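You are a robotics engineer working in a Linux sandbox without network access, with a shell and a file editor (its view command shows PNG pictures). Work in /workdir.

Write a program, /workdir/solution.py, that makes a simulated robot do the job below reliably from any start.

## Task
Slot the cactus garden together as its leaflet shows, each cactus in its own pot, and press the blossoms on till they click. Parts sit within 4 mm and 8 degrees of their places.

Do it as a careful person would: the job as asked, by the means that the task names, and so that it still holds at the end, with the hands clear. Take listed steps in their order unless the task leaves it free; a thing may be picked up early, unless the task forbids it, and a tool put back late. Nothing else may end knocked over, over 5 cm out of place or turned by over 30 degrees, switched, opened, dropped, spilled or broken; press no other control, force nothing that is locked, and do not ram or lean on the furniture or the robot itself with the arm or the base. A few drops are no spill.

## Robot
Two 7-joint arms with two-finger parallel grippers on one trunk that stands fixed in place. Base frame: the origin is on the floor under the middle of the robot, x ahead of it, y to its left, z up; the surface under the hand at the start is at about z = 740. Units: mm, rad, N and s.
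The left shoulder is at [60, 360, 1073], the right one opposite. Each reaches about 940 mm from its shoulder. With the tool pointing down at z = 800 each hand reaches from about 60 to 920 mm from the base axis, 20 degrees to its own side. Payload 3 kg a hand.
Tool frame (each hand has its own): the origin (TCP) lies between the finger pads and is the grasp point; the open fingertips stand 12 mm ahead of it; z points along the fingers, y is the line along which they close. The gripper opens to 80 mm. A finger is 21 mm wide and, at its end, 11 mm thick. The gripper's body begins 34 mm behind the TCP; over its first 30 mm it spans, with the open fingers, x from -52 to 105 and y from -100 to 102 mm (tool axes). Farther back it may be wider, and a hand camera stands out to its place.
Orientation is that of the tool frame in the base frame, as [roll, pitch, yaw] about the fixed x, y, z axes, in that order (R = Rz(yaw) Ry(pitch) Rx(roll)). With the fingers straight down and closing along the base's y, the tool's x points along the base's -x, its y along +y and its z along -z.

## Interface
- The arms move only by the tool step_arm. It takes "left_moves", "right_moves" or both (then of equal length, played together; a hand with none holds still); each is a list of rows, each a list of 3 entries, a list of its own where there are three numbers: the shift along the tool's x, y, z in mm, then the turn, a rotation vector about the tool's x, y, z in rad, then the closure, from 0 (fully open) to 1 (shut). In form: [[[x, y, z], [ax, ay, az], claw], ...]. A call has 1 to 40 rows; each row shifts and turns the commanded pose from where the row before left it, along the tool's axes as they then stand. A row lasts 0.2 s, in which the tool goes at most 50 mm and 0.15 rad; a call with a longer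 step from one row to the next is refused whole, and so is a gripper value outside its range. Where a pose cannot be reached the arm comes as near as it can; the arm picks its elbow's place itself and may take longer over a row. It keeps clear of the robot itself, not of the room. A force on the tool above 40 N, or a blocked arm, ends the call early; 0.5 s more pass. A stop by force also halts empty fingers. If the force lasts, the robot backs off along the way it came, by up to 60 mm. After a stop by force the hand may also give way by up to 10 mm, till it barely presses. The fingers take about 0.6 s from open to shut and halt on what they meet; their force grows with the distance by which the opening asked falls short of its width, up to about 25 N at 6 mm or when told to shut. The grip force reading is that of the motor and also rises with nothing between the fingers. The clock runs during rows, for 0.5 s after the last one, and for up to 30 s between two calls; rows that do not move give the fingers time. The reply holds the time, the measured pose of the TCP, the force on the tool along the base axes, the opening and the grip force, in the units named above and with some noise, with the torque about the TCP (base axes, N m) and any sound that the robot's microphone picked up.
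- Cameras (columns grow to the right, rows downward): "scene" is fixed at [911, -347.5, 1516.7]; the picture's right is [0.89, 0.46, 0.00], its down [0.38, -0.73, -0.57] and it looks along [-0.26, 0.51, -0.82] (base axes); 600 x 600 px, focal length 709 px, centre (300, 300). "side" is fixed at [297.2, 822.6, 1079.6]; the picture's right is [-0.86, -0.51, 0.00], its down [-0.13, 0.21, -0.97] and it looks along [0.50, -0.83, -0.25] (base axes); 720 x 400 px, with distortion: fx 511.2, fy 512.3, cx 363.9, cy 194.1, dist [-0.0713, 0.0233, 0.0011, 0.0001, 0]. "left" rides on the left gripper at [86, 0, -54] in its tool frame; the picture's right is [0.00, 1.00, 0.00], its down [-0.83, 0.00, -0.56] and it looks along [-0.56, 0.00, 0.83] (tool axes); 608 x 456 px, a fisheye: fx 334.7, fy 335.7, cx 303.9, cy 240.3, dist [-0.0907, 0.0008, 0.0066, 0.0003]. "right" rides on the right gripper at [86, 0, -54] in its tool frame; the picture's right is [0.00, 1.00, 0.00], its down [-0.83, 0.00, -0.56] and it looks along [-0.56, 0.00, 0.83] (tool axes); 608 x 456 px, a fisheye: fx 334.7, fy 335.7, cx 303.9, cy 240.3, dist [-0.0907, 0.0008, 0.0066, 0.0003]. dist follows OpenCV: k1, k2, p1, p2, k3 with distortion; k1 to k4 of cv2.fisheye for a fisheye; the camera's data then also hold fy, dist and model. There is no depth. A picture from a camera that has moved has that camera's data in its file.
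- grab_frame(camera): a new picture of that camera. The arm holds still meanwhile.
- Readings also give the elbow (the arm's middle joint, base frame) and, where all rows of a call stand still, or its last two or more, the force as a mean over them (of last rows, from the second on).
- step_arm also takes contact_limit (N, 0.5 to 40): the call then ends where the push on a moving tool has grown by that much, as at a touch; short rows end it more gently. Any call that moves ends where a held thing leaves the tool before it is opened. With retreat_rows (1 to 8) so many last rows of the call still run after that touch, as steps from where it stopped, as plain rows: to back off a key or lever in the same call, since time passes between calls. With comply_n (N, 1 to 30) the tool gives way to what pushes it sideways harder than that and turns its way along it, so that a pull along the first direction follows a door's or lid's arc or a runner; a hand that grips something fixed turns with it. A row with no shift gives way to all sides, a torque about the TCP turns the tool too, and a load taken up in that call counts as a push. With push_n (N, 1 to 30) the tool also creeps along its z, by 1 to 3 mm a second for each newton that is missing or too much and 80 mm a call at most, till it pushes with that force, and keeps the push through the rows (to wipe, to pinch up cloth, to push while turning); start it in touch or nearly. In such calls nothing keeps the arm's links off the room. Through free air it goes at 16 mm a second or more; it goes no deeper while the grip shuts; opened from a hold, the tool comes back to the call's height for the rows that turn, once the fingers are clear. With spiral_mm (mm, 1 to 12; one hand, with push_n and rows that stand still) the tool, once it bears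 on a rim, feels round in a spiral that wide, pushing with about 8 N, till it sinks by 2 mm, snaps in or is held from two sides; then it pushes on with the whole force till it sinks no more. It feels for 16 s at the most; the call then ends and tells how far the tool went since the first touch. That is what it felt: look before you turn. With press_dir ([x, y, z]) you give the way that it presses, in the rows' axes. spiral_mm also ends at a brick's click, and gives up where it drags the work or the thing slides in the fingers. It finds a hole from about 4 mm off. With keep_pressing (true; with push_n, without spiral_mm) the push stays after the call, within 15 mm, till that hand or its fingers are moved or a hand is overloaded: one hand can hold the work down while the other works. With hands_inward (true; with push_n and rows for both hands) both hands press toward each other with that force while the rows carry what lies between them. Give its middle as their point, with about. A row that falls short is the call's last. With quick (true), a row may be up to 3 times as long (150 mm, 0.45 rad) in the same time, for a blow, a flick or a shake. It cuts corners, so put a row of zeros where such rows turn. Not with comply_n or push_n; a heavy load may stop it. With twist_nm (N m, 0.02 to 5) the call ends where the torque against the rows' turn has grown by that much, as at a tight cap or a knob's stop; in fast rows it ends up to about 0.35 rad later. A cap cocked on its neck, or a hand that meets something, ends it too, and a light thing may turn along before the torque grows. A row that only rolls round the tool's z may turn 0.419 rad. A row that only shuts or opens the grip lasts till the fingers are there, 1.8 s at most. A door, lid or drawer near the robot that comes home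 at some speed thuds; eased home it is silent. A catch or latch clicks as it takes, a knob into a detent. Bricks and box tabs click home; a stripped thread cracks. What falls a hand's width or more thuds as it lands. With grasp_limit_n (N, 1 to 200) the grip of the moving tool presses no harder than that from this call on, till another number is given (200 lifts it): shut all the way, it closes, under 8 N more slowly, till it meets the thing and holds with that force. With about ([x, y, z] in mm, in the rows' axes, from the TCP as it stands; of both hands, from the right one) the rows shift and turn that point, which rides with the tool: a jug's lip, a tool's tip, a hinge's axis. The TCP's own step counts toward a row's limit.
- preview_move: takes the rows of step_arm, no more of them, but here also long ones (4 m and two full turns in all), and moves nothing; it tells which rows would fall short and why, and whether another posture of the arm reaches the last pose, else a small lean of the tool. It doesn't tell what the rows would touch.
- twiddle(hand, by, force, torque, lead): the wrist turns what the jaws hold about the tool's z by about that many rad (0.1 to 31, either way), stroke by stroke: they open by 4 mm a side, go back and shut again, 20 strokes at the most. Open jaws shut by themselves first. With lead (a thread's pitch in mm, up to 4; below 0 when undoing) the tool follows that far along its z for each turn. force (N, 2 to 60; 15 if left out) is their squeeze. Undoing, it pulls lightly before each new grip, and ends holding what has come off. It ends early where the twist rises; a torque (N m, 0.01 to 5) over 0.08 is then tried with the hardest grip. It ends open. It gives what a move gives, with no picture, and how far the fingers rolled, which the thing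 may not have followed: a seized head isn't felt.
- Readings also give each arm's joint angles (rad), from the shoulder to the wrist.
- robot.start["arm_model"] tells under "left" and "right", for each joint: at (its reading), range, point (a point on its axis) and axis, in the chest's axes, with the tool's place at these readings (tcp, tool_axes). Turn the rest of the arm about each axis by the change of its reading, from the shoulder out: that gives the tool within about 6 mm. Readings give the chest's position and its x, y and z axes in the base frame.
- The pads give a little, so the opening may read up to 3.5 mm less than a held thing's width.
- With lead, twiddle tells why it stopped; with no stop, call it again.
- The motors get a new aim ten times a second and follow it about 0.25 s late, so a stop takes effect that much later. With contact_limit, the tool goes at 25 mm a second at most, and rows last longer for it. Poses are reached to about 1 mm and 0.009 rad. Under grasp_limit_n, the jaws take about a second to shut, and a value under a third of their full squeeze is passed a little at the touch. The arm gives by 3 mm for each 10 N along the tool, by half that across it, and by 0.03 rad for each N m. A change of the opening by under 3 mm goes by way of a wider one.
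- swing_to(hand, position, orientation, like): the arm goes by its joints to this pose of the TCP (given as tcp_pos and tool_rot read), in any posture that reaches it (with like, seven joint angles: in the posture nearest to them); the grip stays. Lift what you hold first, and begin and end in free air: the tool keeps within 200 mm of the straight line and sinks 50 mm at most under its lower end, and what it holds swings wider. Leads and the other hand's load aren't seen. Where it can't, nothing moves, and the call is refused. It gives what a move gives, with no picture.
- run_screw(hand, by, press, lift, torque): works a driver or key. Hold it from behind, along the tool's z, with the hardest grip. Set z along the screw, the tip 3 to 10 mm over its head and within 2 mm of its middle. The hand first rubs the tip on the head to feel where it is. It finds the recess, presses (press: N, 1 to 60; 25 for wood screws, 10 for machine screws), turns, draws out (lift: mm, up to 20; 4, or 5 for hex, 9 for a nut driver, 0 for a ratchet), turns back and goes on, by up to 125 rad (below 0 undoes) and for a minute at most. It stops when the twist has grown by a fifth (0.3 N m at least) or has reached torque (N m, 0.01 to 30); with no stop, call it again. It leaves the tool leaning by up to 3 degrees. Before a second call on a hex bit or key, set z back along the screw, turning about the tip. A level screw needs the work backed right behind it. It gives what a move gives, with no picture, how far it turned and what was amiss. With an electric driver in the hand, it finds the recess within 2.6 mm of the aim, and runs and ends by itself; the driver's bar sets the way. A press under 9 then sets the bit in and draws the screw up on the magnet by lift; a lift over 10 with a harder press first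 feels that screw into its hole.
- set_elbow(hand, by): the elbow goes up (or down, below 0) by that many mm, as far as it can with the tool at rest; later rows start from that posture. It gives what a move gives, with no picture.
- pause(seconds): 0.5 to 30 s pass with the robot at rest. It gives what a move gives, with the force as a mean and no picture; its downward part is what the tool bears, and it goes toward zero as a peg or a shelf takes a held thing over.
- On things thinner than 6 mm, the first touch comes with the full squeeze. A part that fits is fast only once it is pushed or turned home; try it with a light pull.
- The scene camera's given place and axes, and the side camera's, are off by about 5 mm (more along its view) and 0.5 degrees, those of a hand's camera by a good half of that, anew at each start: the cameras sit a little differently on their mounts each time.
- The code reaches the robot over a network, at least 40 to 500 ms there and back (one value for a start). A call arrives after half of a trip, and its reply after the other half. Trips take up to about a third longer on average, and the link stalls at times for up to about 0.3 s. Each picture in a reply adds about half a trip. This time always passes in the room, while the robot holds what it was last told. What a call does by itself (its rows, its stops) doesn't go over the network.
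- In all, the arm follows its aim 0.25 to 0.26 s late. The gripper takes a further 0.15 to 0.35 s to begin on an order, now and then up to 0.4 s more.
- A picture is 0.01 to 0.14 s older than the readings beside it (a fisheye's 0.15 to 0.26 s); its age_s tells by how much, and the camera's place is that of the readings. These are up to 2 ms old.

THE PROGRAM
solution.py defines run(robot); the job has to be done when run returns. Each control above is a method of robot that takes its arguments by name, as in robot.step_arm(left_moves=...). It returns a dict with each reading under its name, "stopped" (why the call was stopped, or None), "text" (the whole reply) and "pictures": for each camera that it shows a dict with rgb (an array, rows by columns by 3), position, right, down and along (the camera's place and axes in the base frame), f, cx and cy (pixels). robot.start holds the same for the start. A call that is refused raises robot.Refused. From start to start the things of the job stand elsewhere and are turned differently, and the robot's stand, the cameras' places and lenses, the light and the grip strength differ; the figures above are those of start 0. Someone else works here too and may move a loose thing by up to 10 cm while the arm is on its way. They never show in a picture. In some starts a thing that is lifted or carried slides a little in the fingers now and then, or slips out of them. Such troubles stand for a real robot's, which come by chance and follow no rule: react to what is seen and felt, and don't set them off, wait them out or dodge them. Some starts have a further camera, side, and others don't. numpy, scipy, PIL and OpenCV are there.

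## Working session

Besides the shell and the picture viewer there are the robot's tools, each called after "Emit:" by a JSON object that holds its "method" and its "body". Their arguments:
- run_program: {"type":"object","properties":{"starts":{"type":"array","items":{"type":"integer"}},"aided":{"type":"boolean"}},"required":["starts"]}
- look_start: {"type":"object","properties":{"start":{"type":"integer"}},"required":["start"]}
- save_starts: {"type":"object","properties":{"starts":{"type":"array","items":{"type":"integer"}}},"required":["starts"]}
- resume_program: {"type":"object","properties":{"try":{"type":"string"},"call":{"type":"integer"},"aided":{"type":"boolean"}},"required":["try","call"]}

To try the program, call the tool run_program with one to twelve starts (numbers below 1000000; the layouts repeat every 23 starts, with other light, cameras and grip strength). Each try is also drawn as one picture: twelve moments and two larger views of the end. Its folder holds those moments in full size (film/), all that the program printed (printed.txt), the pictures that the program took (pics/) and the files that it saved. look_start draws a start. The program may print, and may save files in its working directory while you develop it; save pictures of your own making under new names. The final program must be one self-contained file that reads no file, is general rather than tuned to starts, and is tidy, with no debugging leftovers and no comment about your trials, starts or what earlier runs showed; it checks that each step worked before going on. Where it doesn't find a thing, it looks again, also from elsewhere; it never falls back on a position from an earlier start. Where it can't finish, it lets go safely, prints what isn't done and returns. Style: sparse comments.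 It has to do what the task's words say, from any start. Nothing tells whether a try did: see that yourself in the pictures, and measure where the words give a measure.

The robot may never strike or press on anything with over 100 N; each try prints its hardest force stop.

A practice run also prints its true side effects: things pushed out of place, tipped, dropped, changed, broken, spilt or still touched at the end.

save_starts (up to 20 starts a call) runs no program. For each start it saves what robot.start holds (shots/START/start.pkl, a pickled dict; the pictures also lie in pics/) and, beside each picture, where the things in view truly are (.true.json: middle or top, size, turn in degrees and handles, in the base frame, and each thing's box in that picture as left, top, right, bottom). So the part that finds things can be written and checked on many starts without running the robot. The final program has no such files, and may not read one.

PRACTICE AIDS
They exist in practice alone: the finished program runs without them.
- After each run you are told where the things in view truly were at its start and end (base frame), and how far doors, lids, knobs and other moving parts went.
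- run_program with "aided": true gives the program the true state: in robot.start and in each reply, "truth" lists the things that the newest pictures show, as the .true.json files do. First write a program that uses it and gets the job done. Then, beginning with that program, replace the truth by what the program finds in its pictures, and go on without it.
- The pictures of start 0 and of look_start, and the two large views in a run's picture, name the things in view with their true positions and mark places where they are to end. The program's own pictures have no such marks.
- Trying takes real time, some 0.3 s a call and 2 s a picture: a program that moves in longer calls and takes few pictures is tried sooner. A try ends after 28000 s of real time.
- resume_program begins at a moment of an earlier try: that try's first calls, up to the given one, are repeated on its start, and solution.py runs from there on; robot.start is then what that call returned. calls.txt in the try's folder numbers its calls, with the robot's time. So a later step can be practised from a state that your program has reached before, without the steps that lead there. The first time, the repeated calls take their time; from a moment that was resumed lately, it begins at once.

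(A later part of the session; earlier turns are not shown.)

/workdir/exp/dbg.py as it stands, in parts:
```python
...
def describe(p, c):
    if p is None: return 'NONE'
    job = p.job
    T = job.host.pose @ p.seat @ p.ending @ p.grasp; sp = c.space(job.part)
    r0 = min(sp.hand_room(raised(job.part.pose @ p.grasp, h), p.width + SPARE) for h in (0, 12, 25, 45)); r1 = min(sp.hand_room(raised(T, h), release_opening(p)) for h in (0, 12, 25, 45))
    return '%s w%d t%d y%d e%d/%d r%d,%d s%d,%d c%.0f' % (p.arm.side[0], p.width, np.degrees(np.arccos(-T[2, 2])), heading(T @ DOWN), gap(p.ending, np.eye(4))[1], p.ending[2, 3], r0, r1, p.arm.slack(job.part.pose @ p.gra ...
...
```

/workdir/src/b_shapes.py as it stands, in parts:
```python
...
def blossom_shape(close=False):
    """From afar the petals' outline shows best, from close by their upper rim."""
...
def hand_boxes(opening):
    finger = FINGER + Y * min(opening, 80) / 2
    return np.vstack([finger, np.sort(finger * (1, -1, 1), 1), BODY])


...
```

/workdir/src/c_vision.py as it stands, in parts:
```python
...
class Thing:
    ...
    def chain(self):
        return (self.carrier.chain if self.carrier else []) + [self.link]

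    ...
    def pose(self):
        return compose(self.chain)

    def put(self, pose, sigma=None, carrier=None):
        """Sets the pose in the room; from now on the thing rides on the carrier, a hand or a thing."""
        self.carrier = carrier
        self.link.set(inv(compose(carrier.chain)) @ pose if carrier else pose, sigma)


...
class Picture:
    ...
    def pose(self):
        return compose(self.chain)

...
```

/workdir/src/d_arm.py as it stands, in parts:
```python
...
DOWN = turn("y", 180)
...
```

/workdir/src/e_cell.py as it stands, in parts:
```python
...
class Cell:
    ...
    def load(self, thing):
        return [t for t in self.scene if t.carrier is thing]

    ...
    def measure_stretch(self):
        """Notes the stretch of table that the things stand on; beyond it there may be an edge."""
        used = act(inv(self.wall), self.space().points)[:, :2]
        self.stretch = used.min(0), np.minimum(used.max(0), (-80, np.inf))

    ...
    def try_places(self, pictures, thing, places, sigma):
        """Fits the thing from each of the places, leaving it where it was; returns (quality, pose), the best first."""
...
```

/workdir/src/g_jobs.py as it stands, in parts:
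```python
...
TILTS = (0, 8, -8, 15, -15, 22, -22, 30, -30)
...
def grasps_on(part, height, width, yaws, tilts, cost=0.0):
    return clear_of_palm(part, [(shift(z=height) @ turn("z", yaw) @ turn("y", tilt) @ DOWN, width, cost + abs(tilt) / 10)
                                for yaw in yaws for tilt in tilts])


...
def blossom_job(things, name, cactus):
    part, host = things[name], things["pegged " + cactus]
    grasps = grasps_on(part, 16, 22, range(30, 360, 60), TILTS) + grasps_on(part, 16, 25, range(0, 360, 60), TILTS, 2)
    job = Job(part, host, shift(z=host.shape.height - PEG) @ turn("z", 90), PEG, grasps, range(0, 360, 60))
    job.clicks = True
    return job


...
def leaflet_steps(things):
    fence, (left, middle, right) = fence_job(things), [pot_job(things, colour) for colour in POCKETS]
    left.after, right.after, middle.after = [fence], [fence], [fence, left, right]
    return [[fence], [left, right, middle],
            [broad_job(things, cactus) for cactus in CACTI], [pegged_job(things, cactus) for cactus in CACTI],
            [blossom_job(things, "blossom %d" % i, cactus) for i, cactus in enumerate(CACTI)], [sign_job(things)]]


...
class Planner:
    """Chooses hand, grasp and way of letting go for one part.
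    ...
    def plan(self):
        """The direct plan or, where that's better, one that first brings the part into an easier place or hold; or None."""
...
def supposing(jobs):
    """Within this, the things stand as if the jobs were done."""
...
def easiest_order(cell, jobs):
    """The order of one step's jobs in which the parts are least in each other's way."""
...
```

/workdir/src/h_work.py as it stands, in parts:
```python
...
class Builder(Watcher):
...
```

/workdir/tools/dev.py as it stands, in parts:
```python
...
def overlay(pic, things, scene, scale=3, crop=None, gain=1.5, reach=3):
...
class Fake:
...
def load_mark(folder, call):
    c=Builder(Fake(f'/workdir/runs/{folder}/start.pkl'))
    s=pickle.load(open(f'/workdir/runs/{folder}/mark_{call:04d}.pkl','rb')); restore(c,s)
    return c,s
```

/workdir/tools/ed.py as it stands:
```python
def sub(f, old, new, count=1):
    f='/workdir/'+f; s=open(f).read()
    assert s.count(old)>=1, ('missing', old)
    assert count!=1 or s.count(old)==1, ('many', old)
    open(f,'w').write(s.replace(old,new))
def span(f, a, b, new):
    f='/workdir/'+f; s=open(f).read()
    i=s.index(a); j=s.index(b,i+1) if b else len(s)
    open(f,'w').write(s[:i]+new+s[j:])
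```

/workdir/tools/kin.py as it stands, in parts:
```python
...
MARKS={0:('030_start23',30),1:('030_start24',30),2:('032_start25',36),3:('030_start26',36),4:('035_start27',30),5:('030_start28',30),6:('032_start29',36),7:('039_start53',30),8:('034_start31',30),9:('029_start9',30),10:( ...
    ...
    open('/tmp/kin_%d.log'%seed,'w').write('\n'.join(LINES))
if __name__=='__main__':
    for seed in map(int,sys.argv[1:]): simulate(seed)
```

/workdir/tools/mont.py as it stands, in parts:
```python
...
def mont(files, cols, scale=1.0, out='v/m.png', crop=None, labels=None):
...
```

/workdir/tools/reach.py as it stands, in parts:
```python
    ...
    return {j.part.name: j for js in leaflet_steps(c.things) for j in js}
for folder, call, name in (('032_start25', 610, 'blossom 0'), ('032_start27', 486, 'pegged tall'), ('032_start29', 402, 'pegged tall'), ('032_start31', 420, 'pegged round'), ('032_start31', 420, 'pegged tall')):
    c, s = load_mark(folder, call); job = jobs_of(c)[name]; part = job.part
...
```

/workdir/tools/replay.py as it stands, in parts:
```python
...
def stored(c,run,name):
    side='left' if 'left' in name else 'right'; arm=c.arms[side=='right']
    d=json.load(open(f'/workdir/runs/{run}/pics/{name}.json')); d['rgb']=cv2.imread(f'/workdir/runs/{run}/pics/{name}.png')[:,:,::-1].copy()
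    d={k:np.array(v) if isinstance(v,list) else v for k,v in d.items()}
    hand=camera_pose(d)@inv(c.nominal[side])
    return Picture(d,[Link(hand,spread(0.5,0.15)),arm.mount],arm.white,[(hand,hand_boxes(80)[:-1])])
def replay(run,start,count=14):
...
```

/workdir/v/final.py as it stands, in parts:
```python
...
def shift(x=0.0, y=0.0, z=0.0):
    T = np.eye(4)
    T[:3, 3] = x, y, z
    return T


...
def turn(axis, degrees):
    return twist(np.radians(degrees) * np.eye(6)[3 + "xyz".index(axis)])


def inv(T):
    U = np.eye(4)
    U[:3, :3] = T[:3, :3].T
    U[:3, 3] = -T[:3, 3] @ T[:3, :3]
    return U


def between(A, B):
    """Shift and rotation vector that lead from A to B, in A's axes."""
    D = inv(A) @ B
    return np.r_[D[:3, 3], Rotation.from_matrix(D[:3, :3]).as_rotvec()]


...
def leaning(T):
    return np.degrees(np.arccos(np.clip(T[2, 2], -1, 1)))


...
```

View /workdir/v/a.png

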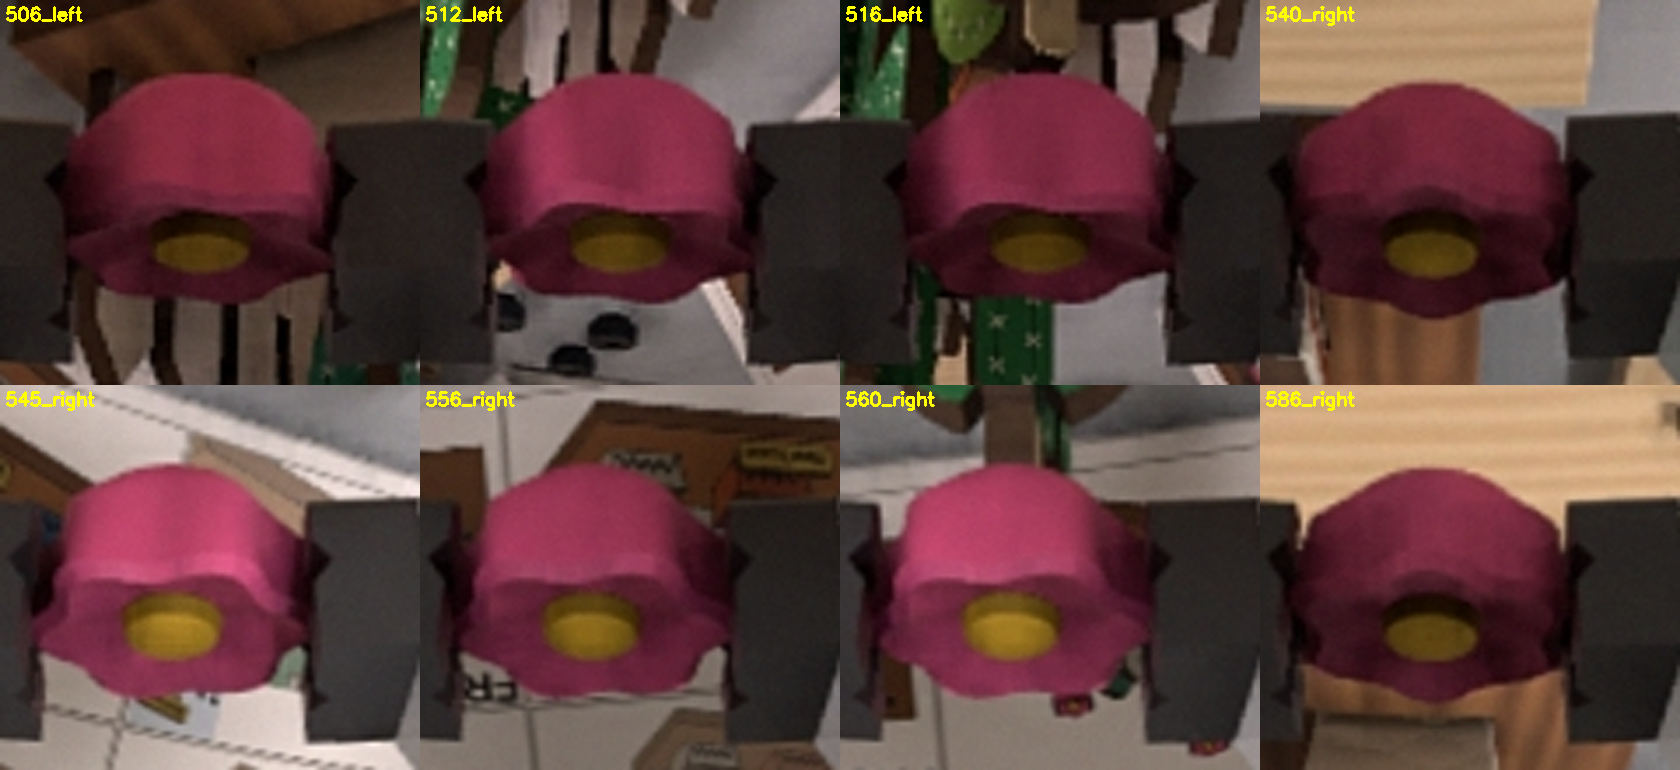

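```bash
cd /workdir; export OMP_NUM_THREADS=1 OPENBLAS_NUM_THREADS=1; python3 - <<'E'
exec(open('/workdir/tools/ed.py').read())
sub('src/g_jobs.py','grasps_on(part, 16, 25, range(0, 360, 60), TILTS, 2)','grasps_on(part, 16, 25, range(0, 360, 60), TILTS, 7)')
E
cat > /tmp/t8.py <<'E'
src=open('/workdir/tools/kin.py').read().replace("if __name__=='__main__':","if 0:")
exec(src)
for lay in range(23):
    c,_=load_mark(*MARKS[lay]); c.__class__=Kin; c.measure_stretch()
    steps=leaflet_steps(c.things); out=[]
    with supposing([j for js in steps[:4] for j in js]):
        done=[]
        for job in easiest_order(c,steps[4]):
            with supposing(done): p=Planner(c,job).plan()
            out.append(describe(p,c)); done.append(job)
    print(lay,' | '.join(out),flush=True)
E
timeout 500 python3 /tmp/t8.py; cat /tmp/t6.txt /tmp/kinB.txt
```

```text
0 l w22 t0 y-89 e0/0 r3,7 s25,64 c7 | l w22 t0 y-29 e0/0 r3,10 s45,58 c7 | l w22 t0 y-89 e0/0 r3,10 s46,47 c7
1 l w22 t0 y-90 e0/0 r3,7 s22,57 c7 | r w22 t0 y-30 e0/0 r3,10 s56,33 c6 | r w22 t0 y89 e0/0 r3,10 s49,48 c6
2 r w22 t0 y90 e0/0 r3,7 s55,16 c9 | r w22 t0 y90 e0/0 r3,10 s61,52 c7 | r w22 t0 y-29 e0/0 r3,10 s57,39 c7
3 l w25 t7 y-63 e0/0 r2,7 s13,63 c27 | r w22 t0 y146 e0/0 r3,10 s56,22 c7 | r w22 t0 y86 e0/0 r3,10 s59,43 c7
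4 r w22 t0 y90 e0/0 r3,7 s59,27 c7 | r w22 t0 y-29 e0/0 r3,10 s59,45 c6 | r w22 t0 y90 e0/0 r3,10 s54,56 c7
5 r w22 t7 y-150 e0/0 r2,6 s32,21 c14 | r w22 t0 y-30 e0/0 r3,10 s28,32 c6 | r w22 t0 y89 e0/0 r3,10 s53,48 c6
6 l w22 t0 y-89 e0/0 r3,7 s41,65 c8 | l w22 t0 y-29 e0/0 r3,10 s18,58 c8 | l w22 t0 y-89 e0/0 r3,10 s43,47 c7
7 r w22 t0 y91 e0/0 r3,7 s58,20 c8 | r w22 t0 y-28 e0/0 r3,10 s29,40 c6 | r w22 t0 y91 e0/0 r3,10 s49,52 c6
8 r w22 t0 y91 e0/0 r3,7 s59,15 c9 | r w22 t0 y151 e0/0 r3,10 s57,37 c7 | r w22 t0 y91 e0/0 r3,10 s59,50 c7
9 r w22 t0 y90 e0/0 r3,7 s57,30 c7 | r w22 t0 y-29 e0/0 r3,10 s61,46 c7 | r w22 t30 y-89 e0/0 r1,7 s54,42 c26
10 r w22 t0 y134 e0/0 r3,7 s54,36 c7 | r w22 t0 y-165 e0/0 r3,10 s60,29 c7 | r w22 t0 y134 e0/0 r3,10 s61,54 c6
11 r w22 t0 y92 e0/0 r3,7 s54,27 c7 | r w22 t0 y152 e0/0 r3,10 s60,44 c7 | r w22 t0 y92 e0/0 r3,10 s49,55 c7
12 r w22 t7 y-150 e0/0 r2,6 s29,22 c13 | l w22 t0 y-30 e0/0 r3,10 s29,46 c6 | l w22 t0 y-90 e0/0 r3,10 s29,29 c7
13 l w22 t0 y-88 e0/0 r3,7 s20,58 c8 | r w22 t0 y-28 e0/0 r3,10 s56,33 c6 | l w22 t0 y-88 e0/0 r3,10 s25,28 c7
14 l w22 t0 y-92 e0/0 r3,7 s24,56 c8 | l w22 t0 y-32 e0/0 r3,10 s24,47 c7 | r w22 t0 y87 e0/0 r3,10 s59,43 c6
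15 r w22 t0 y93 e0/0 r3,7 s56,19 c8 | r w22 t0 y153 e0/0 r3,10 s56,39 c6 | r w22 t0 y93 e0/0 r3,10 s61,50 c6
16 l w22 t7 y-89 e0/0 r2,7 s14,60 c15 | r w22 t0 y-29 e0/0 r3,10 s58,22 c7 | r w22 t0 y90 e0/0 r3,10 s60,41 c6
17 l w22 t0 y-90 e0/0 r3,7 s26,61 c7 | l w22 t0 y-30 e0/0 r3,10 s28,52 c7 | NONE
18 r w22 t0 y89 e0/0 r3,7 s58,12 c10 | r w22 t0 y89 e0/0 r3,10 s57,51 c6 | r w22 t0 y-30 e0/0 r3,10 s29,37 c7
19 l w22 t0 y-91 e0/0 r3,7 s30,59 c8 | r w22 t0 y-31 e0/0 r3,10 s58,26 c7 | l w22 t0 y-91 e0/0 r3,10 s31,36 c7
20 r w22 t0 y90 e0/0 r3,7 s57,12 c11 | r w22 t0 y-29 e0/0 r3,10 s53,37 c7 | r w22 t0 y90 e0/0 r3,10 s47,51 c7
21 l w22 t0 y-92 e0/0 r3,7 s25,60 c7 | l w22 t0 y-32 e0/0 r3,10 s23,53 c7 | r w22 t0 y87 e0/0 r3,10 s59,35 c6
22 r w22 t0 y85 e0/0 r3,7 s29,12 c11 | r w22 t0 y-34 e0/0 r3,10 s60,39 c6 | r w22 t0 y85 e0/0 r3,10 s52,54 c7
30 room 1.0000114440917969 False plan NONE
[(0, 0, 30), (0, 15, 30), (0, -15, 30), (0, 30, 28), (0, -30, 28), (0, 50, 28), (0, -50, 28), (0, 90, 30), (14, 0, 21), (14, 15, 16), (14, -15, 23), (14, 30, 15), (14, -30, 21), (14, 50, 23), (14, -50, 15), (14, 90, 25), (-14, 0, 21), (-14, 15, 23), (-14, -15, 16), (-14, 30, 21), (-14, -30, 15), (-14, 50, 15), (-14, -50, 23), (-14, 90, 25), (28, 0, 7), (28, 15, 3), (28, -15, 9), (28, 30, 6), (28, -30, 9), (28, 50, 12), (28, -50, 5), (28, 90, 11), (-28, 0, 7), (-28, 15, 9), (-28, -15, 3), (-28, 30, 9), (-28, -30, 6), (-28, 50, 5), (-28, -50, 12), (-28, 90, 11), (0, 0, 30)]
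2 2 ok 51 {'b': [-37, 95, -89], 'o': [-36, 30, 16], 'c': [-35, -97, 1]} f in(1), ASIDE broad paddle, slide b, c in(2), o in(2), b in(3)
2 2 ok 91 {'b': [102, -148, -4], 'o': [102, 67, 17], 'c': [96, -24, -177]} slide b, stop b, stop c, stop o, f in(1), b in(12), c in(2), o in(3)
```

```bash
cd /workdir; export OMP_NUM_THREADS=1 OPENBLAS_NUM_THREADS=1; cat > /tmp/t9.py <<'E'
exec(open('/workdir/tools/replay.py').read())
c=Builder(Fake('/workdir/shots/148/start.pkl')); c.nominal={a.side:a.mount.pose.copy() for a in c.arms}
import glob
def test(run,name,true,tilt):
    side='left' if 'left' in name else 'right'; arm=c.arms[side=='right']
    d=json.load(open(f'/workdir/runs/{run}/pics/000_{side}.json')); 
    rgb=cv2.imread(f'/workdir/runs/{run}/pics/000_{side}.png')[:,:,::-1].copy()
    arm.white=WHITE(dict({k:np.array(v) if isinstance(v,list) else v for k,v in d.items()},rgb=rgb))
    pic=stored(c,run,name); hand=pic.chain[0].pose; pic.hands=[(hand,hand_boxes(24)[:-1])]
    part=Thing('blossom 0',blossom_shape(close=True)); c.things={}
    P=hand@inv(shift(z=16)@turn('y',tilt)@DOWN)
    sigma = np.r_[np.array([0.16, 0.16, 0.06]) * part.shape.height, np.radians([2, 2, 6])]
    res=[c.try_places([pic],part,[P@turn('z',a)],sigma)[0] for a in range(-32,33,4)]
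    print(name,'true',true,' '.join('%.0f:%.2f'%(np.degrees(between(P,T)[5]),q) for q,T in res))
    q,T=max(res,key=lambda r:r[0]); part.put(T); print('   ',between(P,T)*DEG,leaning(P))
    return overlay(pic,[part],[part],3.5,(245,305,365,415),1.7)
E
grep -n "white" src/d_arm.py src/c_vision.py | head; sed -n 1,75p src/c_vision.py
```

```text
src/d_arm.py:124:        self.white = white_point(first["rgb"])
src/c_vision.py:52:def white_point(rgb):
src/c_vision.py:67:    def __init__(self, data, chain, white, hands):
src/c_vision.py:68:        self.chain, self.hands, self.data, self.cast = chain, hands, data, white[0].astype(np.float32)
src/c_vision.py:71:        self.light = np.log((rgb.max(2) + rgb.mean(2) + 2) / (2 * np.float32(white[1])))
# ---------------------------------------------------------------- finding things in pictures


def spread(mm, degrees):
    return np.r_[np.ones(3) * mm, np.radians(np.ones(3) * degrees)]


class Link:
    """An uncertain pose: the estimate, and the prior's mean and deviation along its own axes."""

    def __init__(self, pose, sigma):
        self.set(pose, sigma)

    def set(self, pose, sigma=None):
        self.pose, self.mean = pose.copy(), pose.copy()
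        if sigma is not None:
            self.sigma = sigma


def compose(chain):
    T = np.eye(4)
    for link in chain:
        T = T @ link.pose
    return T


class Thing:
    def __init__(self, name, shape, pose=None):
        self.name, self.shape, self.carrier, self.is_pot = name, shape, None, name.endswith("pot")
        self.origin = self.aim = None  # where it was picked up, and where it's being taken
        self.missing = self.strayed = self.clicked = False
        self.link = Link(np.eye(4) if pose is None else pose, spread(3, 3))

    @property
    def chain(self):
        return (self.carrier.chain if self.carrier else []) + [self.link]

    @property
    def pose(self):
        return compose(self.chain)

    def put(self, pose, sigma=None, carrier=None):
        """Sets the pose in the room; from now on the thing rides on the carrier, a hand or a thing."""
        self.carrier = carrier
        self.link.set(inv(compose(carrier.chain)) @ pose if carrier else pose, sigma)


def ancestors(thing):
    return [thing] + (ancestors(thing.carrier) if isinstance(thing.carrier, Thing) else [])


def white_point(rgb):
    """Chroma and brightness of the grey things that fill most of a picture."""
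    pixels = rgb[::3, ::3].reshape(-1, 3).astype(float)
    pixels = pixels[(pixels.min(1) > 50) & (pixels.max(1) < 245)]
    logs = np.log(pixels + 4)
    chroma, centre = logs[:, (0, 2)] - logs[:, 1:2], np.zeros(2)
    for radius in np.repeat([0.25, 0.15, 0.1, 0.07, 0.05], 4):
        near = np.linalg.norm(chroma - centre, axis=1) < radius
        centre = chroma[near].mean(0)
    return centre, np.median(pixels[near].mean(1))


class Picture:
    FINE = 64  # steps to a grey level

    def __init__(self, data, chain, white, hands):
        self.chain, self.hands, self.data, self.cast = chain, hands, data, white[0].astype(np.float32)
        rgb = cv2.GaussianBlur(data["rgb"].astype(np.float32), (0, 0), 0.6)
        self.rgb = np.rint(rgb * self.FINE).astype(np.uint16)
        self.light = np.log((rgb.max(2) + rgb.mean(2) + 2) / (2 * np.float32(white[1])))
        self.maps, self.blanks = {}, []

    @property
    def pose(self):
```

```bash
cd /workdir; export OMP_NUM_THREADS=1 OPENBLAS_NUM_THREADS=1; sed -i 's/arm.white=WHITE(.*/arm.white=white_point(rgb)/' /tmp/t9.py; cat >> /tmp/t9.py <<'E'
ims=[]
for n in ('506_left','512_left','516_left'):
    ims.append(test('046_start164',n,'+-10',TILT:=float(sys.argv[1])))
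for n in ('540_right','556_right','560_right'):
    ims.append(test('046_start164',n,'',0))
mont(ims,3,1,'/workdir/v/a.png')
E
python3 /tmp/t9.py 8; python3 /tmp/t9.py -8 | head -6; cat /tmp/kinB.txt
```

```text
506_left true +-10 -31:0.29 -24:0.30 -22:0.30 -17:0.31 -12:0.31 -11:0.32 -8:0.31 -7:0.31 -4:0.32 3:0.30 7:0.30 8:0.30 16:0.29 20:0.29 19:0.30 29:0.28 32:0.28
    [ 0.42 -0.12  0.44  0.51  3.57 -3.94] 16.32408902130291
512_left true +-10 -34:0.25 -23:0.25 -22:0.25 -20:0.25 -15:0.26 -9:0.26 -8:0.25 -6:0.25 -4:0.27 1:0.27 8:0.24 10:0.24 17:0.24 19:0.24 24:0.25 26:0.25 37:0.25
    [ 0.85 -0.29  0.12  0.46  2.47 -3.72] 16.40769965290762
516_left true +-10 -27:0.25 -26:0.25 -20:0.27 -17:0.26 -15:0.26 -11:0.24 -9:0.24 -7:0.24 -4:0.25 -2:0.25 8:0.25 9:0.23 12:0.25 18:0.24 26:0.22 30:0.23 35:0.23
    [  0.74  -0.2    0.54   0.35   0.34 -20.06] 13.689472024603461
540_right true  -30:0.43 -29:0.43 -29:0.42 -28:0.41 -20:0.35 -18:0.33 -12:0.30 -7:0.27 4:0.30 10:0.34 12:0.33 14:0.34 23:0.35 28:0.41 29:0.42 30:0.42 31:0.42
    [ -1.61  -4.2    3.02  -0.29   0.77 -29.54] 0.29151608572069865
556_right true  -31:0.22 -23:0.19 -27:0.21 -20:0.20 -15:0.20 -12:0.28 -4:0.26 5:0.31 5:0.31 6:0.31 6:0.31 7:0.30 14:0.25 12:0.28 18:0.24 26:0.19 28:0.20
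    [-0.61 -4.23  2.04  0.18  0.5   5.01] 1.4577537669920893
560_right true  -35:0.25 -32:0.22 -27:0.21 -16:0.17 -16:0.25 -10:0.20 -10:0.20 5:0.33 6:0.34 6:0.34 6:0.34 7:0.34 9:0.35 21:0.26 21:0.25 32:0.23 31:0.22
    [-1.44 -4.02  2.66  1.17  0.41  9.14] 1.1450447897726006
506_left true +-10 -31:0.28 -30:0.28 -29:0.27 -22:0.28 -19:0.26 -15:0.32 -14:0.31 -5:0.23 -4:0.23 -2:0.23 15:0.30 17:0.30 18:0.30 21:0.30 27:0.28 28:0.28 30:0.29
    [  1.13  -0.16   1.52  -0.57   3.82 -15.29] 0.8492927809022842
512_left true +-10 -32:0.21 -28:0.21 -24:0.23 -23:0.24 -19:0.25 -18:0.22 -11:0.27 -3:0.20 4:0.24 8:0.24 15:0.25 16:0.25 18:0.26 20:0.25 23:0.26 26:0.25 30:0.24
    [  0.15  -0.27   2.34  -0.23   2.44 -10.65] 1.6633098398138078
516_left true +-10 -33:0.22 -27:0.22 -23:0.23 -20:0.24 -17:0.25 -12:0.27 -5:0.17 -4:0.19 -1:0.19 8:0.23 11:0.23 14:0.23 17:0.24 20:0.23 24:0.23 27:0.22 30:0.23
    [  0.16  -0.3    2.32  -0.26   2.4  -12.06] 2.3147274741728174
2 2 ok 91 {'b': [102, -148, -4], 'o': [102, 67, 17], 'c': [96, -24, -177]} slide b, stop b, stop c, stop o, f in(1), b in(12), c in(2), o in(3)
```

```bash
cd /workdir; export OMP_NUM_THREADS=1 OPENBLAS_NUM_THREADS=1; python3 tools/final.py; diff solution.py bak/final_f.py; timeout 200 python3 tools/kin.py 48 17 > /tmp/kinC.txt 2>&1; cat /tmp/kinB.txt /tmp/kinC.txt
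```

```text
2413 lines; longest 128
unused globals set()
unused attrs set()
1367c1367
<         self.tolerance, self.uses = (3.2, 6.5), 0
---
>         self.tolerance = (3.2, 6.5)
1500c1500
<     grasps = grasps_on(part, 16, 22, range(30, 360, 60), TILTS) + grasps_on(part, 16, 25, range(0, 360, 60), TILTS, 7)
---
>     grasps = grasps_on(part, 16, 22, range(30, 360, 60), TILTS) + grasps_on(part, 16, 25, range(0, 360, 60), TILTS, 2)
1610,1612c1610,1611
<         with supposing(self.job.after):
<             stops, stations = [stop for stop in self.job.stops if stop.uses < 2 and self.vacant(stop, 5.5)], []
<         for stop in stops:
---
>         stations = []
>         for stop in self.job.stops:
1618c1617
<                 stations.append((stop, onward[0].cost + STOPPING * (1 + stop.uses) + crowding))
---
>                 stations.append((stop, onward[0].cost + STOPPING + crowding))
1759,1760d1757
<         if not (self.ready or self.held or part.strayed) and rated(self.finals, self.picking(self.later, part.pose)):
<             return None  # it only has to wait for its pocket to be free
2030c2027
<         def look(from_afar):
---
>         def look():
2032c2029
<             if from_afar and part.name == "fence" and part.carrier:  # one picket looks like the next
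---
>             if part.name == "fence" and part.carrier:  # one picket looks like the next
2042c2039
<             look(from_afar=True)
---
>             look()
2047c2044
<         look(from_afar=False)
---
>         look()
2249c2246
<         arm.held, part.strayed, job.uses = None, False, job.uses + 1
---
>         arm.held, part.strayed = None, False
2 2 ok 91 {'b': [102, -148, -4], 'o': [102, 67, 17], 'c': [96, -24, -177]} slide b, stop b, stop c, stop o, f in(1), b in(12), c in(2), o in(3)
25 2 ok 157 {'b': [104, -150, -2], 'o': [105, 66, 17], 'c': [98, -23, -177]} slide b, stop b, slide c, stop c, stop o, slide c, f in(1), b in(14), o in(3), c in(3)
48 2 ok 153 {'b': [104, -150, -4], 'o': [104, 67, 17], 'c': [95, -22, -178]} slide b, slide b, stop c, stop o, f in(0), b in(13), c in(2), o in(2)
```

```bash
cd /workdir; pkill -f kin.py; cat /tmp/kinB.txt; cp solution.py bak/final_g.py; cp -r src bak/src_047
```

```text
2 2 ok 91 {'b': [102, -148, -4], 'o': [102, 67, 17], 'c': [96, -24, -177]} slide b, stop b, stop c, stop o, f in(1), b in(12), c in(2), o in(3)
25 2 ok 157 {'b': [104, -150, -2], 'o': [105, 66, 17], 'c': [98, -23, -177]} slide b, stop b, slide c, stop c, stop o, slide c, f in(1), b in(14), o in(3), c in(3)
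```

Emit:
{"method": "run_program", "body": {"starts": [186,173,174,175,176,177]}}

```text
start 186: the program ran to its end; ended at 1496 s after 690 calls; force stops 0; side effects: none; picture: runs/047_start186/film.png
truly, at the start (base frame, mm): garden base middle [705.0, 2.0, 748.0], turned -90.0 degrees; picket fence middle [601.0, -32.0, 780.0], turned -88.0 degrees; yellow sign middle [608.0, 225.0, 768.0], turned -97.0 degrees; blue pot middle [810.0, -146.0, 756.0], turned -94.0 degrees; broad round cactus half middle [658.0, 219.0, 789.0], turned -97.0 degrees; pegged round cactus half middle [776.0, -210.0, 793.0], turned 1.0 degrees; orange pot middle [808.0, 69.0, 756.0], turned -73.0 degrees; broad tall cactus half middle [787.0, 205.0, 801.0], turned -97.0 degrees; pegged tall cactus half middle [777.0, -292.0, 806.0], turned 1.0 degrees; cream pot middle [803.0, -19.0, 756.0], turned 92.0 degrees; broad paddle cactus half middle [722.0, 212.0, 793.0], turned -97.0 degrees; pegged paddle cactus half middle [777.0, -252.0, 796.0], turned 1.0 degrees; pink blossom middle [701.0, -213.0, 769.0], turned 1.0 degrees; pink blossom middle [702.0, -293.0, 769.0], turned 1.0 degrees; pink blossom middle [665.0, -254.0, 769.0], turned 1.0 degrees; slotted block middle [698.0, 215.0, 751.0], turned -97.0 degrees
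truly, at the end (base frame, mm): garden base middle [705.0, 2.0, 748.0], turned -90.0 degrees; picket fence middle [749.0, 2.0, 780.0], turned -90.0 degrees; yellow sign middle [661.0, 2.0, 762.0], turned -90.0 degrees; blue pot middle [704.0, 89.0, 766.0], turned -90.0 degrees; broad round cactus half middle [704.0, 89.0, 801.0], turned 90.0 degrees; pegged round cactus half middle [703.0, 89.0, 805.0], turned -180.0 degrees; orange pot middle [705.0, 2.0, 766.0], turned -89.0 degrees; broad tall cactus half middle [705.0, 2.0, 813.0], turned 91.0 degrees; pegged tall cactus half middle [705.0, 2.0, 818.0], turned 1.0 degrees; cream pot middle [706.0, -87.0, 766.0], turned 90.0 degrees; broad paddle cactus half middle [706.0, -87.0, 805.0], turned -90.0 degrees; pegged paddle cactus half middle [706.0, -87.0, 808.0], turned 0.0 degrees; pink blossom middle [703.0, 89.0, 853.0], turned 1.0 degrees; pink blossom middle [705.0, 2.0, 879.0], turned 120.0 degrees; pink blossom middle [706.0, -87.0, 859.0], turned -59.0 degrees; steel roller middle [655.0, -460.0, 761.0], turned -90.0 degrees
The cactus garden is complete.

start 173: the program ran to its end; ended at 1207 s after 571 calls; force stops 0; side effects: none; picture: runs/047_start173/film.png
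truly, at the start (base frame, mm): garden base middle [705.0, 35.0, 748.0], turned -90.0 degrees; picket fence middle [608.0, 35.0, 780.0], turned -90.0 degrees; yellow sign middle [583.0, 284.0, 768.0], turned -87.0 degrees; blue pot middle [802.0, -110.0, 756.0], turned -89.0 degrees; broad round cactus half middle [633.0, 286.0, 789.0], turned -87.0 degrees; pegged round cactus half middle [703.0, -145.0, 793.0], turned -1.0 degrees; orange pot middle [807.0, 130.0, 756.0], turned -96.0 degrees; broad tall cactus half middle [763.0, 294.0, 801.0], turned -87.0 degrees; pegged tall cactus half middle [701.0, -226.0, 806.0], turned -1.0 degrees; cream pot middle [812.0, 35.0, 756.0], turned -90.0 degrees; broad paddle cactus half middle [698.0, 290.0, 793.0], turned -87.0 degrees; pegged paddle cactus half middle [702.0, -187.0, 796.0], turned -1.0 degrees; pink blossom middle [628.0, -145.0, 769.0], turned -1.0 degrees; pink blossom middle [626.0, -225.0, 769.0], turned -1.0 degrees; pink blossom middle [590.0, -184.0, 769.0], turned -1.0 degrees; black roller middle [665.0, -344.0, 761.0], turned -90.0 degrees
truly, at the end (base frame, mm): garden base middle [705.0, 36.0, 748.0], turned -90.0 degrees; picket fence middle [749.0, 35.0, 780.0], turned -90.0 degrees; yellow sign middle [661.0, 36.0, 762.0], turned 90.0 degrees; blue pot middle [705.0, 124.0, 766.0], turned -90.0 degrees; broad round cactus half middle [705.0, 125.0, 801.0], turned -90.0 degrees; pegged round cactus half middle [705.0, 124.0, 805.0], turned 0.0 degrees; orange pot middle [705.0, 36.0, 766.0], turned 91.0 degrees; broad tall cactus half middle [705.0, 36.0, 813.0], turned -89.0 degrees; pegged tall cactus half middle [706.0, 36.0, 818.0], turned -179.0 degrees; cream pot middle [705.0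, -53.0, 766.0], turned -90.0 degrees; broad paddle cactus half middle [705.0, -53.0, 805.0], turned 90.0 degrees; pegged paddle cactus half middle [705.0, -52.0, 808.0], turned 0.0 degrees; pink blossom middle [705.0, -52.0, 859.0], turned -1.0 degrees; pink blossom middle [705.0, 124.0, 853.0], turned 120.0 degrees; pink blossom middle [706.0, 36.0, 879.0], turned 1.0 degrees; steel roller middle [655.0, -410.0, 761.0], turned -90.0 degrees
Trying again: the orange pot seems to have been moved
The cactus garden is complete.

start 174: the program ran to its end; ended at 1137 s after 548 calls; force stops 0; side effects: none; picture: runs/047_start174/film.png
truly, at the start (base frame, mm): garden base middle [703.0, 35.0, 748.0], turned -88.0 degrees; picket fence middle [597.0, 62.0, 780.0], turned -95.0 degrees; yellow sign middle [602.0, 259.0, 768.0], turned -95.0 degrees; blue pot middle [806.0, -101.0, 756.0], turned -89.0 degrees; broad round cactus half middle [651.0, 254.0, 789.0], turned -95.0 degrees; pegged round cactus half middle [724.0, -160.0, 793.0], turned -11.0 degrees; orange pot middle [805.0, 134.0, 756.0], turned -86.0 degrees; broad tall cactus half middle [781.0, 242.0, 801.0], turned -95.0 degrees; pegged tall cactus half middle [708.0, -240.0, 806.0], turned -11.0 degrees; cream pot middle [806.0, 4.0, 756.0], turned -78.0 degrees; broad paddle cactus half middle [716.0, 248.0, 793.0], turned -95.0 degrees; pegged paddle cactus half middle [716.0, -201.0, 796.0], turned -11.0 degrees; pink blossom middle [650.0, -148.0, 769.0], turned -11.0 degrees; pink blossom middle [635.0, -226.0, 769.0], turned -11.0 degrees; pink blossom middle [606.0, -180.0, 769.0], turned -11.0 degrees; slotted block middle [667.0, -192.0, 753.0], turned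 -101.0 degrees
truly, at the end (base frame, mm): garden base middle [703.0, 35.0, 748.0], turned -88.0 degrees; picket fence middle [747.0, 36.0, 780.0], turned -88.0 degrees; yellow sign middle [659.0, 33.0, 762.0], turned -88.0 degrees; blue pot middle [701.0, 122.0, 766.0], turned -88.0 degrees; broad round cactus half middle [701.0, 122.0, 801.0], turned -88.0 degrees; pegged round cactus half middle [701.0, 123.0, 805.0], turned -178.0 degrees; orange pot middle [704.0, 34.0, 766.0], turned -88.0 degrees; broad tall cactus half middle [704.0, 34.0, 813.0], turned 92.0 degrees; pegged tall cactus half middle [703.0, 34.0, 818.0], turned -178.0 degrees; cream pot middle [706.0, -53.0, 766.0], turned -88.0 degrees; broad paddle cactus half middle [707.0, -53.0, 805.0], turned -88.0 degrees; pegged paddle cactus half middle [706.0, -53.0, 808.0], turned 1.0 degrees; pink blossom middle [701.0, 123.0, 853.0], turned 62.0 degrees; pink blossom middle [703.0, 34.0, 879.0], turned 61.0 degrees; pink blossom middle [706.0, -53.0, 859.0], turned 120.0 degrees; steel roller middle [655.0, -410.0, 761.0], turned -90.0 degrees
The cactus garden is complete.

start 175: the program ran to its end; ended at 1329 s after 587 calls; force stops 0; side effects: none; picture: runs/047_start175/film.png
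truly, at the start (base frame, mm): garden base middle [712.0, 60.0, 748.0], turned -92.0 degrees; picket fence middle [610.0, 91.0, 780.0], turned -91.0 degrees; yellow sign middle [617.0, 327.0, 768.0], turned -86.0 degrees; blue pot middle [839.0, -184.0, 756.0], turned 165.0 degrees; broad round cactus half middle [667.0, 330.0, 789.0], turned -86.0 degrees; pegged round cactus half middle [740.0, -113.0, 793.0], turned 1.0 degrees; orange pot middle [812.0, 173.0, 756.0], turned -90.0 degrees; broad tall cactus half middle [796.0, 340.0, 801.0], turned -86.0 degrees; pegged tall cactus half middle [742.0, -195.0, 806.0], turned 1.0 degrees; cream pot middle [811.0, 80.0, 756.0], turned -89.0 degrees; broad paddle cactus half middle [731.0, 335.0, 793.0], turned -86.0 degrees; pegged paddle cactus half middle [741.0, -155.0, 796.0], turned 1.0 degrees; pink blossom middle [665.0, -116.0, 769.0], turned 1.0 degrees; pink blossom middle [667.0, -196.0, 769.0], turned 1.0 degrees; pink blossom middle [629.0, -157.0, 769.0], turned 1.0 degrees; fence block middle [610.0, 91.0, 748.0], turned -91.0 degrees
truly, at the end (base frame, mm): garden base middle [712.0, 60.0, 748.0], turned -92.0 degrees; picket fence middle [756.0, 58.0, 780.0], turned -92.0 degrees; yellow sign middle [668.0, 62.0, 762.0], turned 88.0 degrees; blue pot middle [715.0, 148.0, 766.0], turned -92.0 degrees; broad round cactus half middle [715.0, 148.0, 801.0], turned 88.0 degrees; pegged round cactus half middle [715.0, 148.0, 805.0], turned 178.0 degrees; orange pot middle [712.0, 61.0, 766.0], turned -92.0 degrees; broad tall cactus half middle [712.0, 61.0, 813.0], turned 88.0 degrees; pegged tall cactus half middle [713.0, 61.0, 818.0], turned 178.0 degrees; cream pot middle [708.0, -28.0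, 766.0], turned 88.0 degrees; broad paddle cactus half middle [708.0, -29.0, 805.0], turned -92.0 degrees; pegged paddle cactus half middle [708.0, -29.0, 808.0], turned -2.0 degrees; pink blossom middle [715.0, 148.0, 853.0], turned -98.0 degrees; pink blossom middle [708.0, -29.0, 859.0], turned -3.0 degrees; pink blossom middle [713.0, 61.0, 879.0], turned -3.0 degrees; steel roller middle [655.0, -360.0, 761.0], turned -90.0 degrees
The cactus garden is complete.

start 176: the program ran to its end; ended at 1262 s after 616 calls; force stops 0; side effects: none; picture: runs/047_start176/film.png
truly, at the start (base frame, mm): garden base middle [712.0, -9.0, 748.0], turned -87.0 degrees; picket fence middle [605.0, 24.0, 780.0], turned -93.0 degrees; yellow sign middle [633.0, 225.0, 768.0], turned -91.0 degrees; blue pot middle [812.0, -103.0, 756.0], turned -90.0 degrees; broad round cactus half middle [683.0, 224.0, 789.0], turned -91.0 degrees; pegged round cactus half middle [770.0, -194.0, 793.0], turned 6.0 degrees; orange pot middle [812.0, 73.0, 756.0], turned -90.0 degrees; broad tall cactus half middle [813.0, 222.0, 801.0], turned -91.0 degrees; pegged tall cactus half middle [779.0, -275.0, 806.0], turned 6.0 degrees; cream pot middle [812.0, -15.0, 756.0], turned -90.0 degrees; broad paddle cactus half middle [748.0, 223.0, 793.0], turned -91.0 degrees; pegged paddle cactus half middle [775.0, -236.0, 796.0], turned 6.0 degrees; pink blossom middle [696.0, -204.0, 769.0], turned 6.0 degrees; pink blossom middle [704.0, -283.0, 769.0], turned 6.0 degrees; pink blossom middle [663.0, -248.0, 769.0], turned 6.0 degrees; slotted block middle [723.0, 223.0, 751.0], turned -91.0 degrees
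truly, at the end (base frame, mm): garden base middle [712.0, -9.0, 748.0], turned -87.0 degrees; picket fence middle [757.0, -7.0, 780.0], turned -87.0 degrees; yellow sign middle [668.0, -12.0, 762.0], turned -87.0 degrees; blue pot middle [707.0, 78.0, 766.0], turned 93.0 degrees; broad round cactus half middle [707.0, 78.0, 801.0], turned -87.0 degrees; pegged round cactus half middle [708.0, 78.0, 805.0], turned -177.0 degrees; orange pot middle [712.0, -9.0, 766.0], turned -87.0 degrees; broad tall cactus half middle [711.0, -8.0, 813.0], turned -87.0 degrees; pegged tall cactus half middle [711.0, -9.0, 818.0], turned -177.0 degrees; cream pot middle [716.0, -98.0, 766.0], turned 93.0 degrees; broad paddle cactus half middle [716.0, -97.0, 805.0], turned 93.0 degrees; pegged paddle cactus half middle [716.0, -97.0, 808.0], turned -177.0 degrees; pink blossom middle [711.0, -9.0, 879.0], turned 4.0 degrees; pink blossom middle [716.0, -97.0, 859.0], turned 4.0 degrees; pink blossom middle [708.0, 78.0, 853.0], turned -178.0 degrees; steel roller middle [655.0, -460.0, 761.0], turned -90.0 degrees
The cactus garden is complete.

start 177: the program ran to its end; ended at 1441 s after 583 calls; force stops 0; side effects: none; picture: runs/047_start177/film.png
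truly, at the start (base frame, mm): garden base middle [710.0, 67.0, 748.0], turned -90.0 degrees; picket fence middle [594.0, 52.0, 780.0], turned -93.0 degrees; yellow sign middle [603.0, 278.0, 768.0], turned -91.0 degrees; blue pot middle [805.0, -49.0, 756.0], turned -94.0 degrees; broad round cactus half middle [653.0, 277.0, 789.0], turned -91.0 degrees; pegged round cactus half middle [754.0, -147.0, 793.0], turned 1.0 degrees; orange pot middle [807.0, 134.0, 756.0], turned -86.0 degrees; broad tall cactus half middle [783.0, 274.0, 801.0], turned -91.0 degrees; pegged tall cactus half middle [755.0, -229.0, 806.0], turned 1.0 degrees; cream pot middle [812.0, 35.0, 756.0], turned -90.0 degrees; broad paddle cactus half middle [718.0, 276.0, 793.0], turned -91.0 degrees; pegged paddle cactus half middle [755.0, -189.0, 796.0], turned 1.0 degrees; pink blossom middle [679.0, -151.0, 769.0], turned 1.0 degrees; pink blossom middle [680.0, -231.0, 769.0], turned 1.0 degrees; pink blossom middle [643.0, -191.0, 769.0], turned 1.0 degrees; black roller middle [665.0, -344.0, 761.0], turned -90.0 degrees
truly, at the end (base frame, mm): garden base middle [710.0, 67.0, 748.0], turned -90.0 degrees; picket fence middle [754.0, 68.0, 780.0], turned -90.0 degrees; yellow sign middle [666.0, 67.0, 762.0], turned -90.0 degrees; blue pot middle [709.0, 155.0, 766.0], turned 90.0 degrees; broad round cactus half middle [708.0, 155.0, 801.0], turned -89.0 degrees; pegged round cactus half middle [708.0, 154.0, 805.0], turned -180.0 degrees; orange pot middle [709.0, 68.0, 766.0], turned 91.0 degrees; broad tall cactus half middle [709.0, 67.0, 813.0], turned 91.0 degrees; pegged tall cactus half middle [709.0, 68.0, 818.0], turned -179.0 degrees; cream pot middle [710.0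, -21.0, 766.0], turned 90.0 degrees; broad paddle cactus half middle [710.0, -22.0, 805.0], turned -90.0 degrees; pegged paddle cactus half middle [710.0, -21.0, 808.0], turned 179.0 degrees; pink blossom middle [709.0, 68.0, 879.0], turned 179.0 degrees; pink blossom middle [710.0, -21.0, 859.0], turned 116.0 degrees; pink blossom middle [708.0, 154.0, 853.0], turned 0.0 degrees; steel roller middle [655.0, -410.0, 761.0], turned -90.0 degrees
The cactus garden is complete.
```

```bash
cd /workdir; cat > /tmp/t7.py <<'E'
import cv2,json,numpy as np,glob,os
ims=[]
for f in sorted(glob.glob('/workdir/runs/047_start175/pics/*.png'))[-48:]:
    im=cv2.imread(f); p=im[335:375,285:325].reshape(-1,3).astype(float).mean(0)
    if p[2]>1.6*p[1] and p[0]>1.05*p[1]:
        d=json.load(open(f[:-3]+'json')); n=os.path.basename(f)[:-4]; y=round(np.degrees(np.arctan2(d['right'][1],d['right'][0])),1)
        c=cv2.resize(np.clip(im[305:415,245:365]*1.5,0,255).astype(np.uint8),None,fx=3,fy=3,interpolation=cv2.INTER_CUBIC); cv2.putText(c,f"{n} {y} y{d['position'][1]:.0f}",(5,20),0,0.6,(0,255,255),2); ims.append(c)
while len(ims)%4: ims.append(ims[0]*0)
cv2.imwrite('/workdir/v/a.png',np.vstack([np.hstack(ims[i:i+4]) for i in range(0,len(ims),4)]))
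E
python3 /tmp/t7.py
```

```text
(no output)
```

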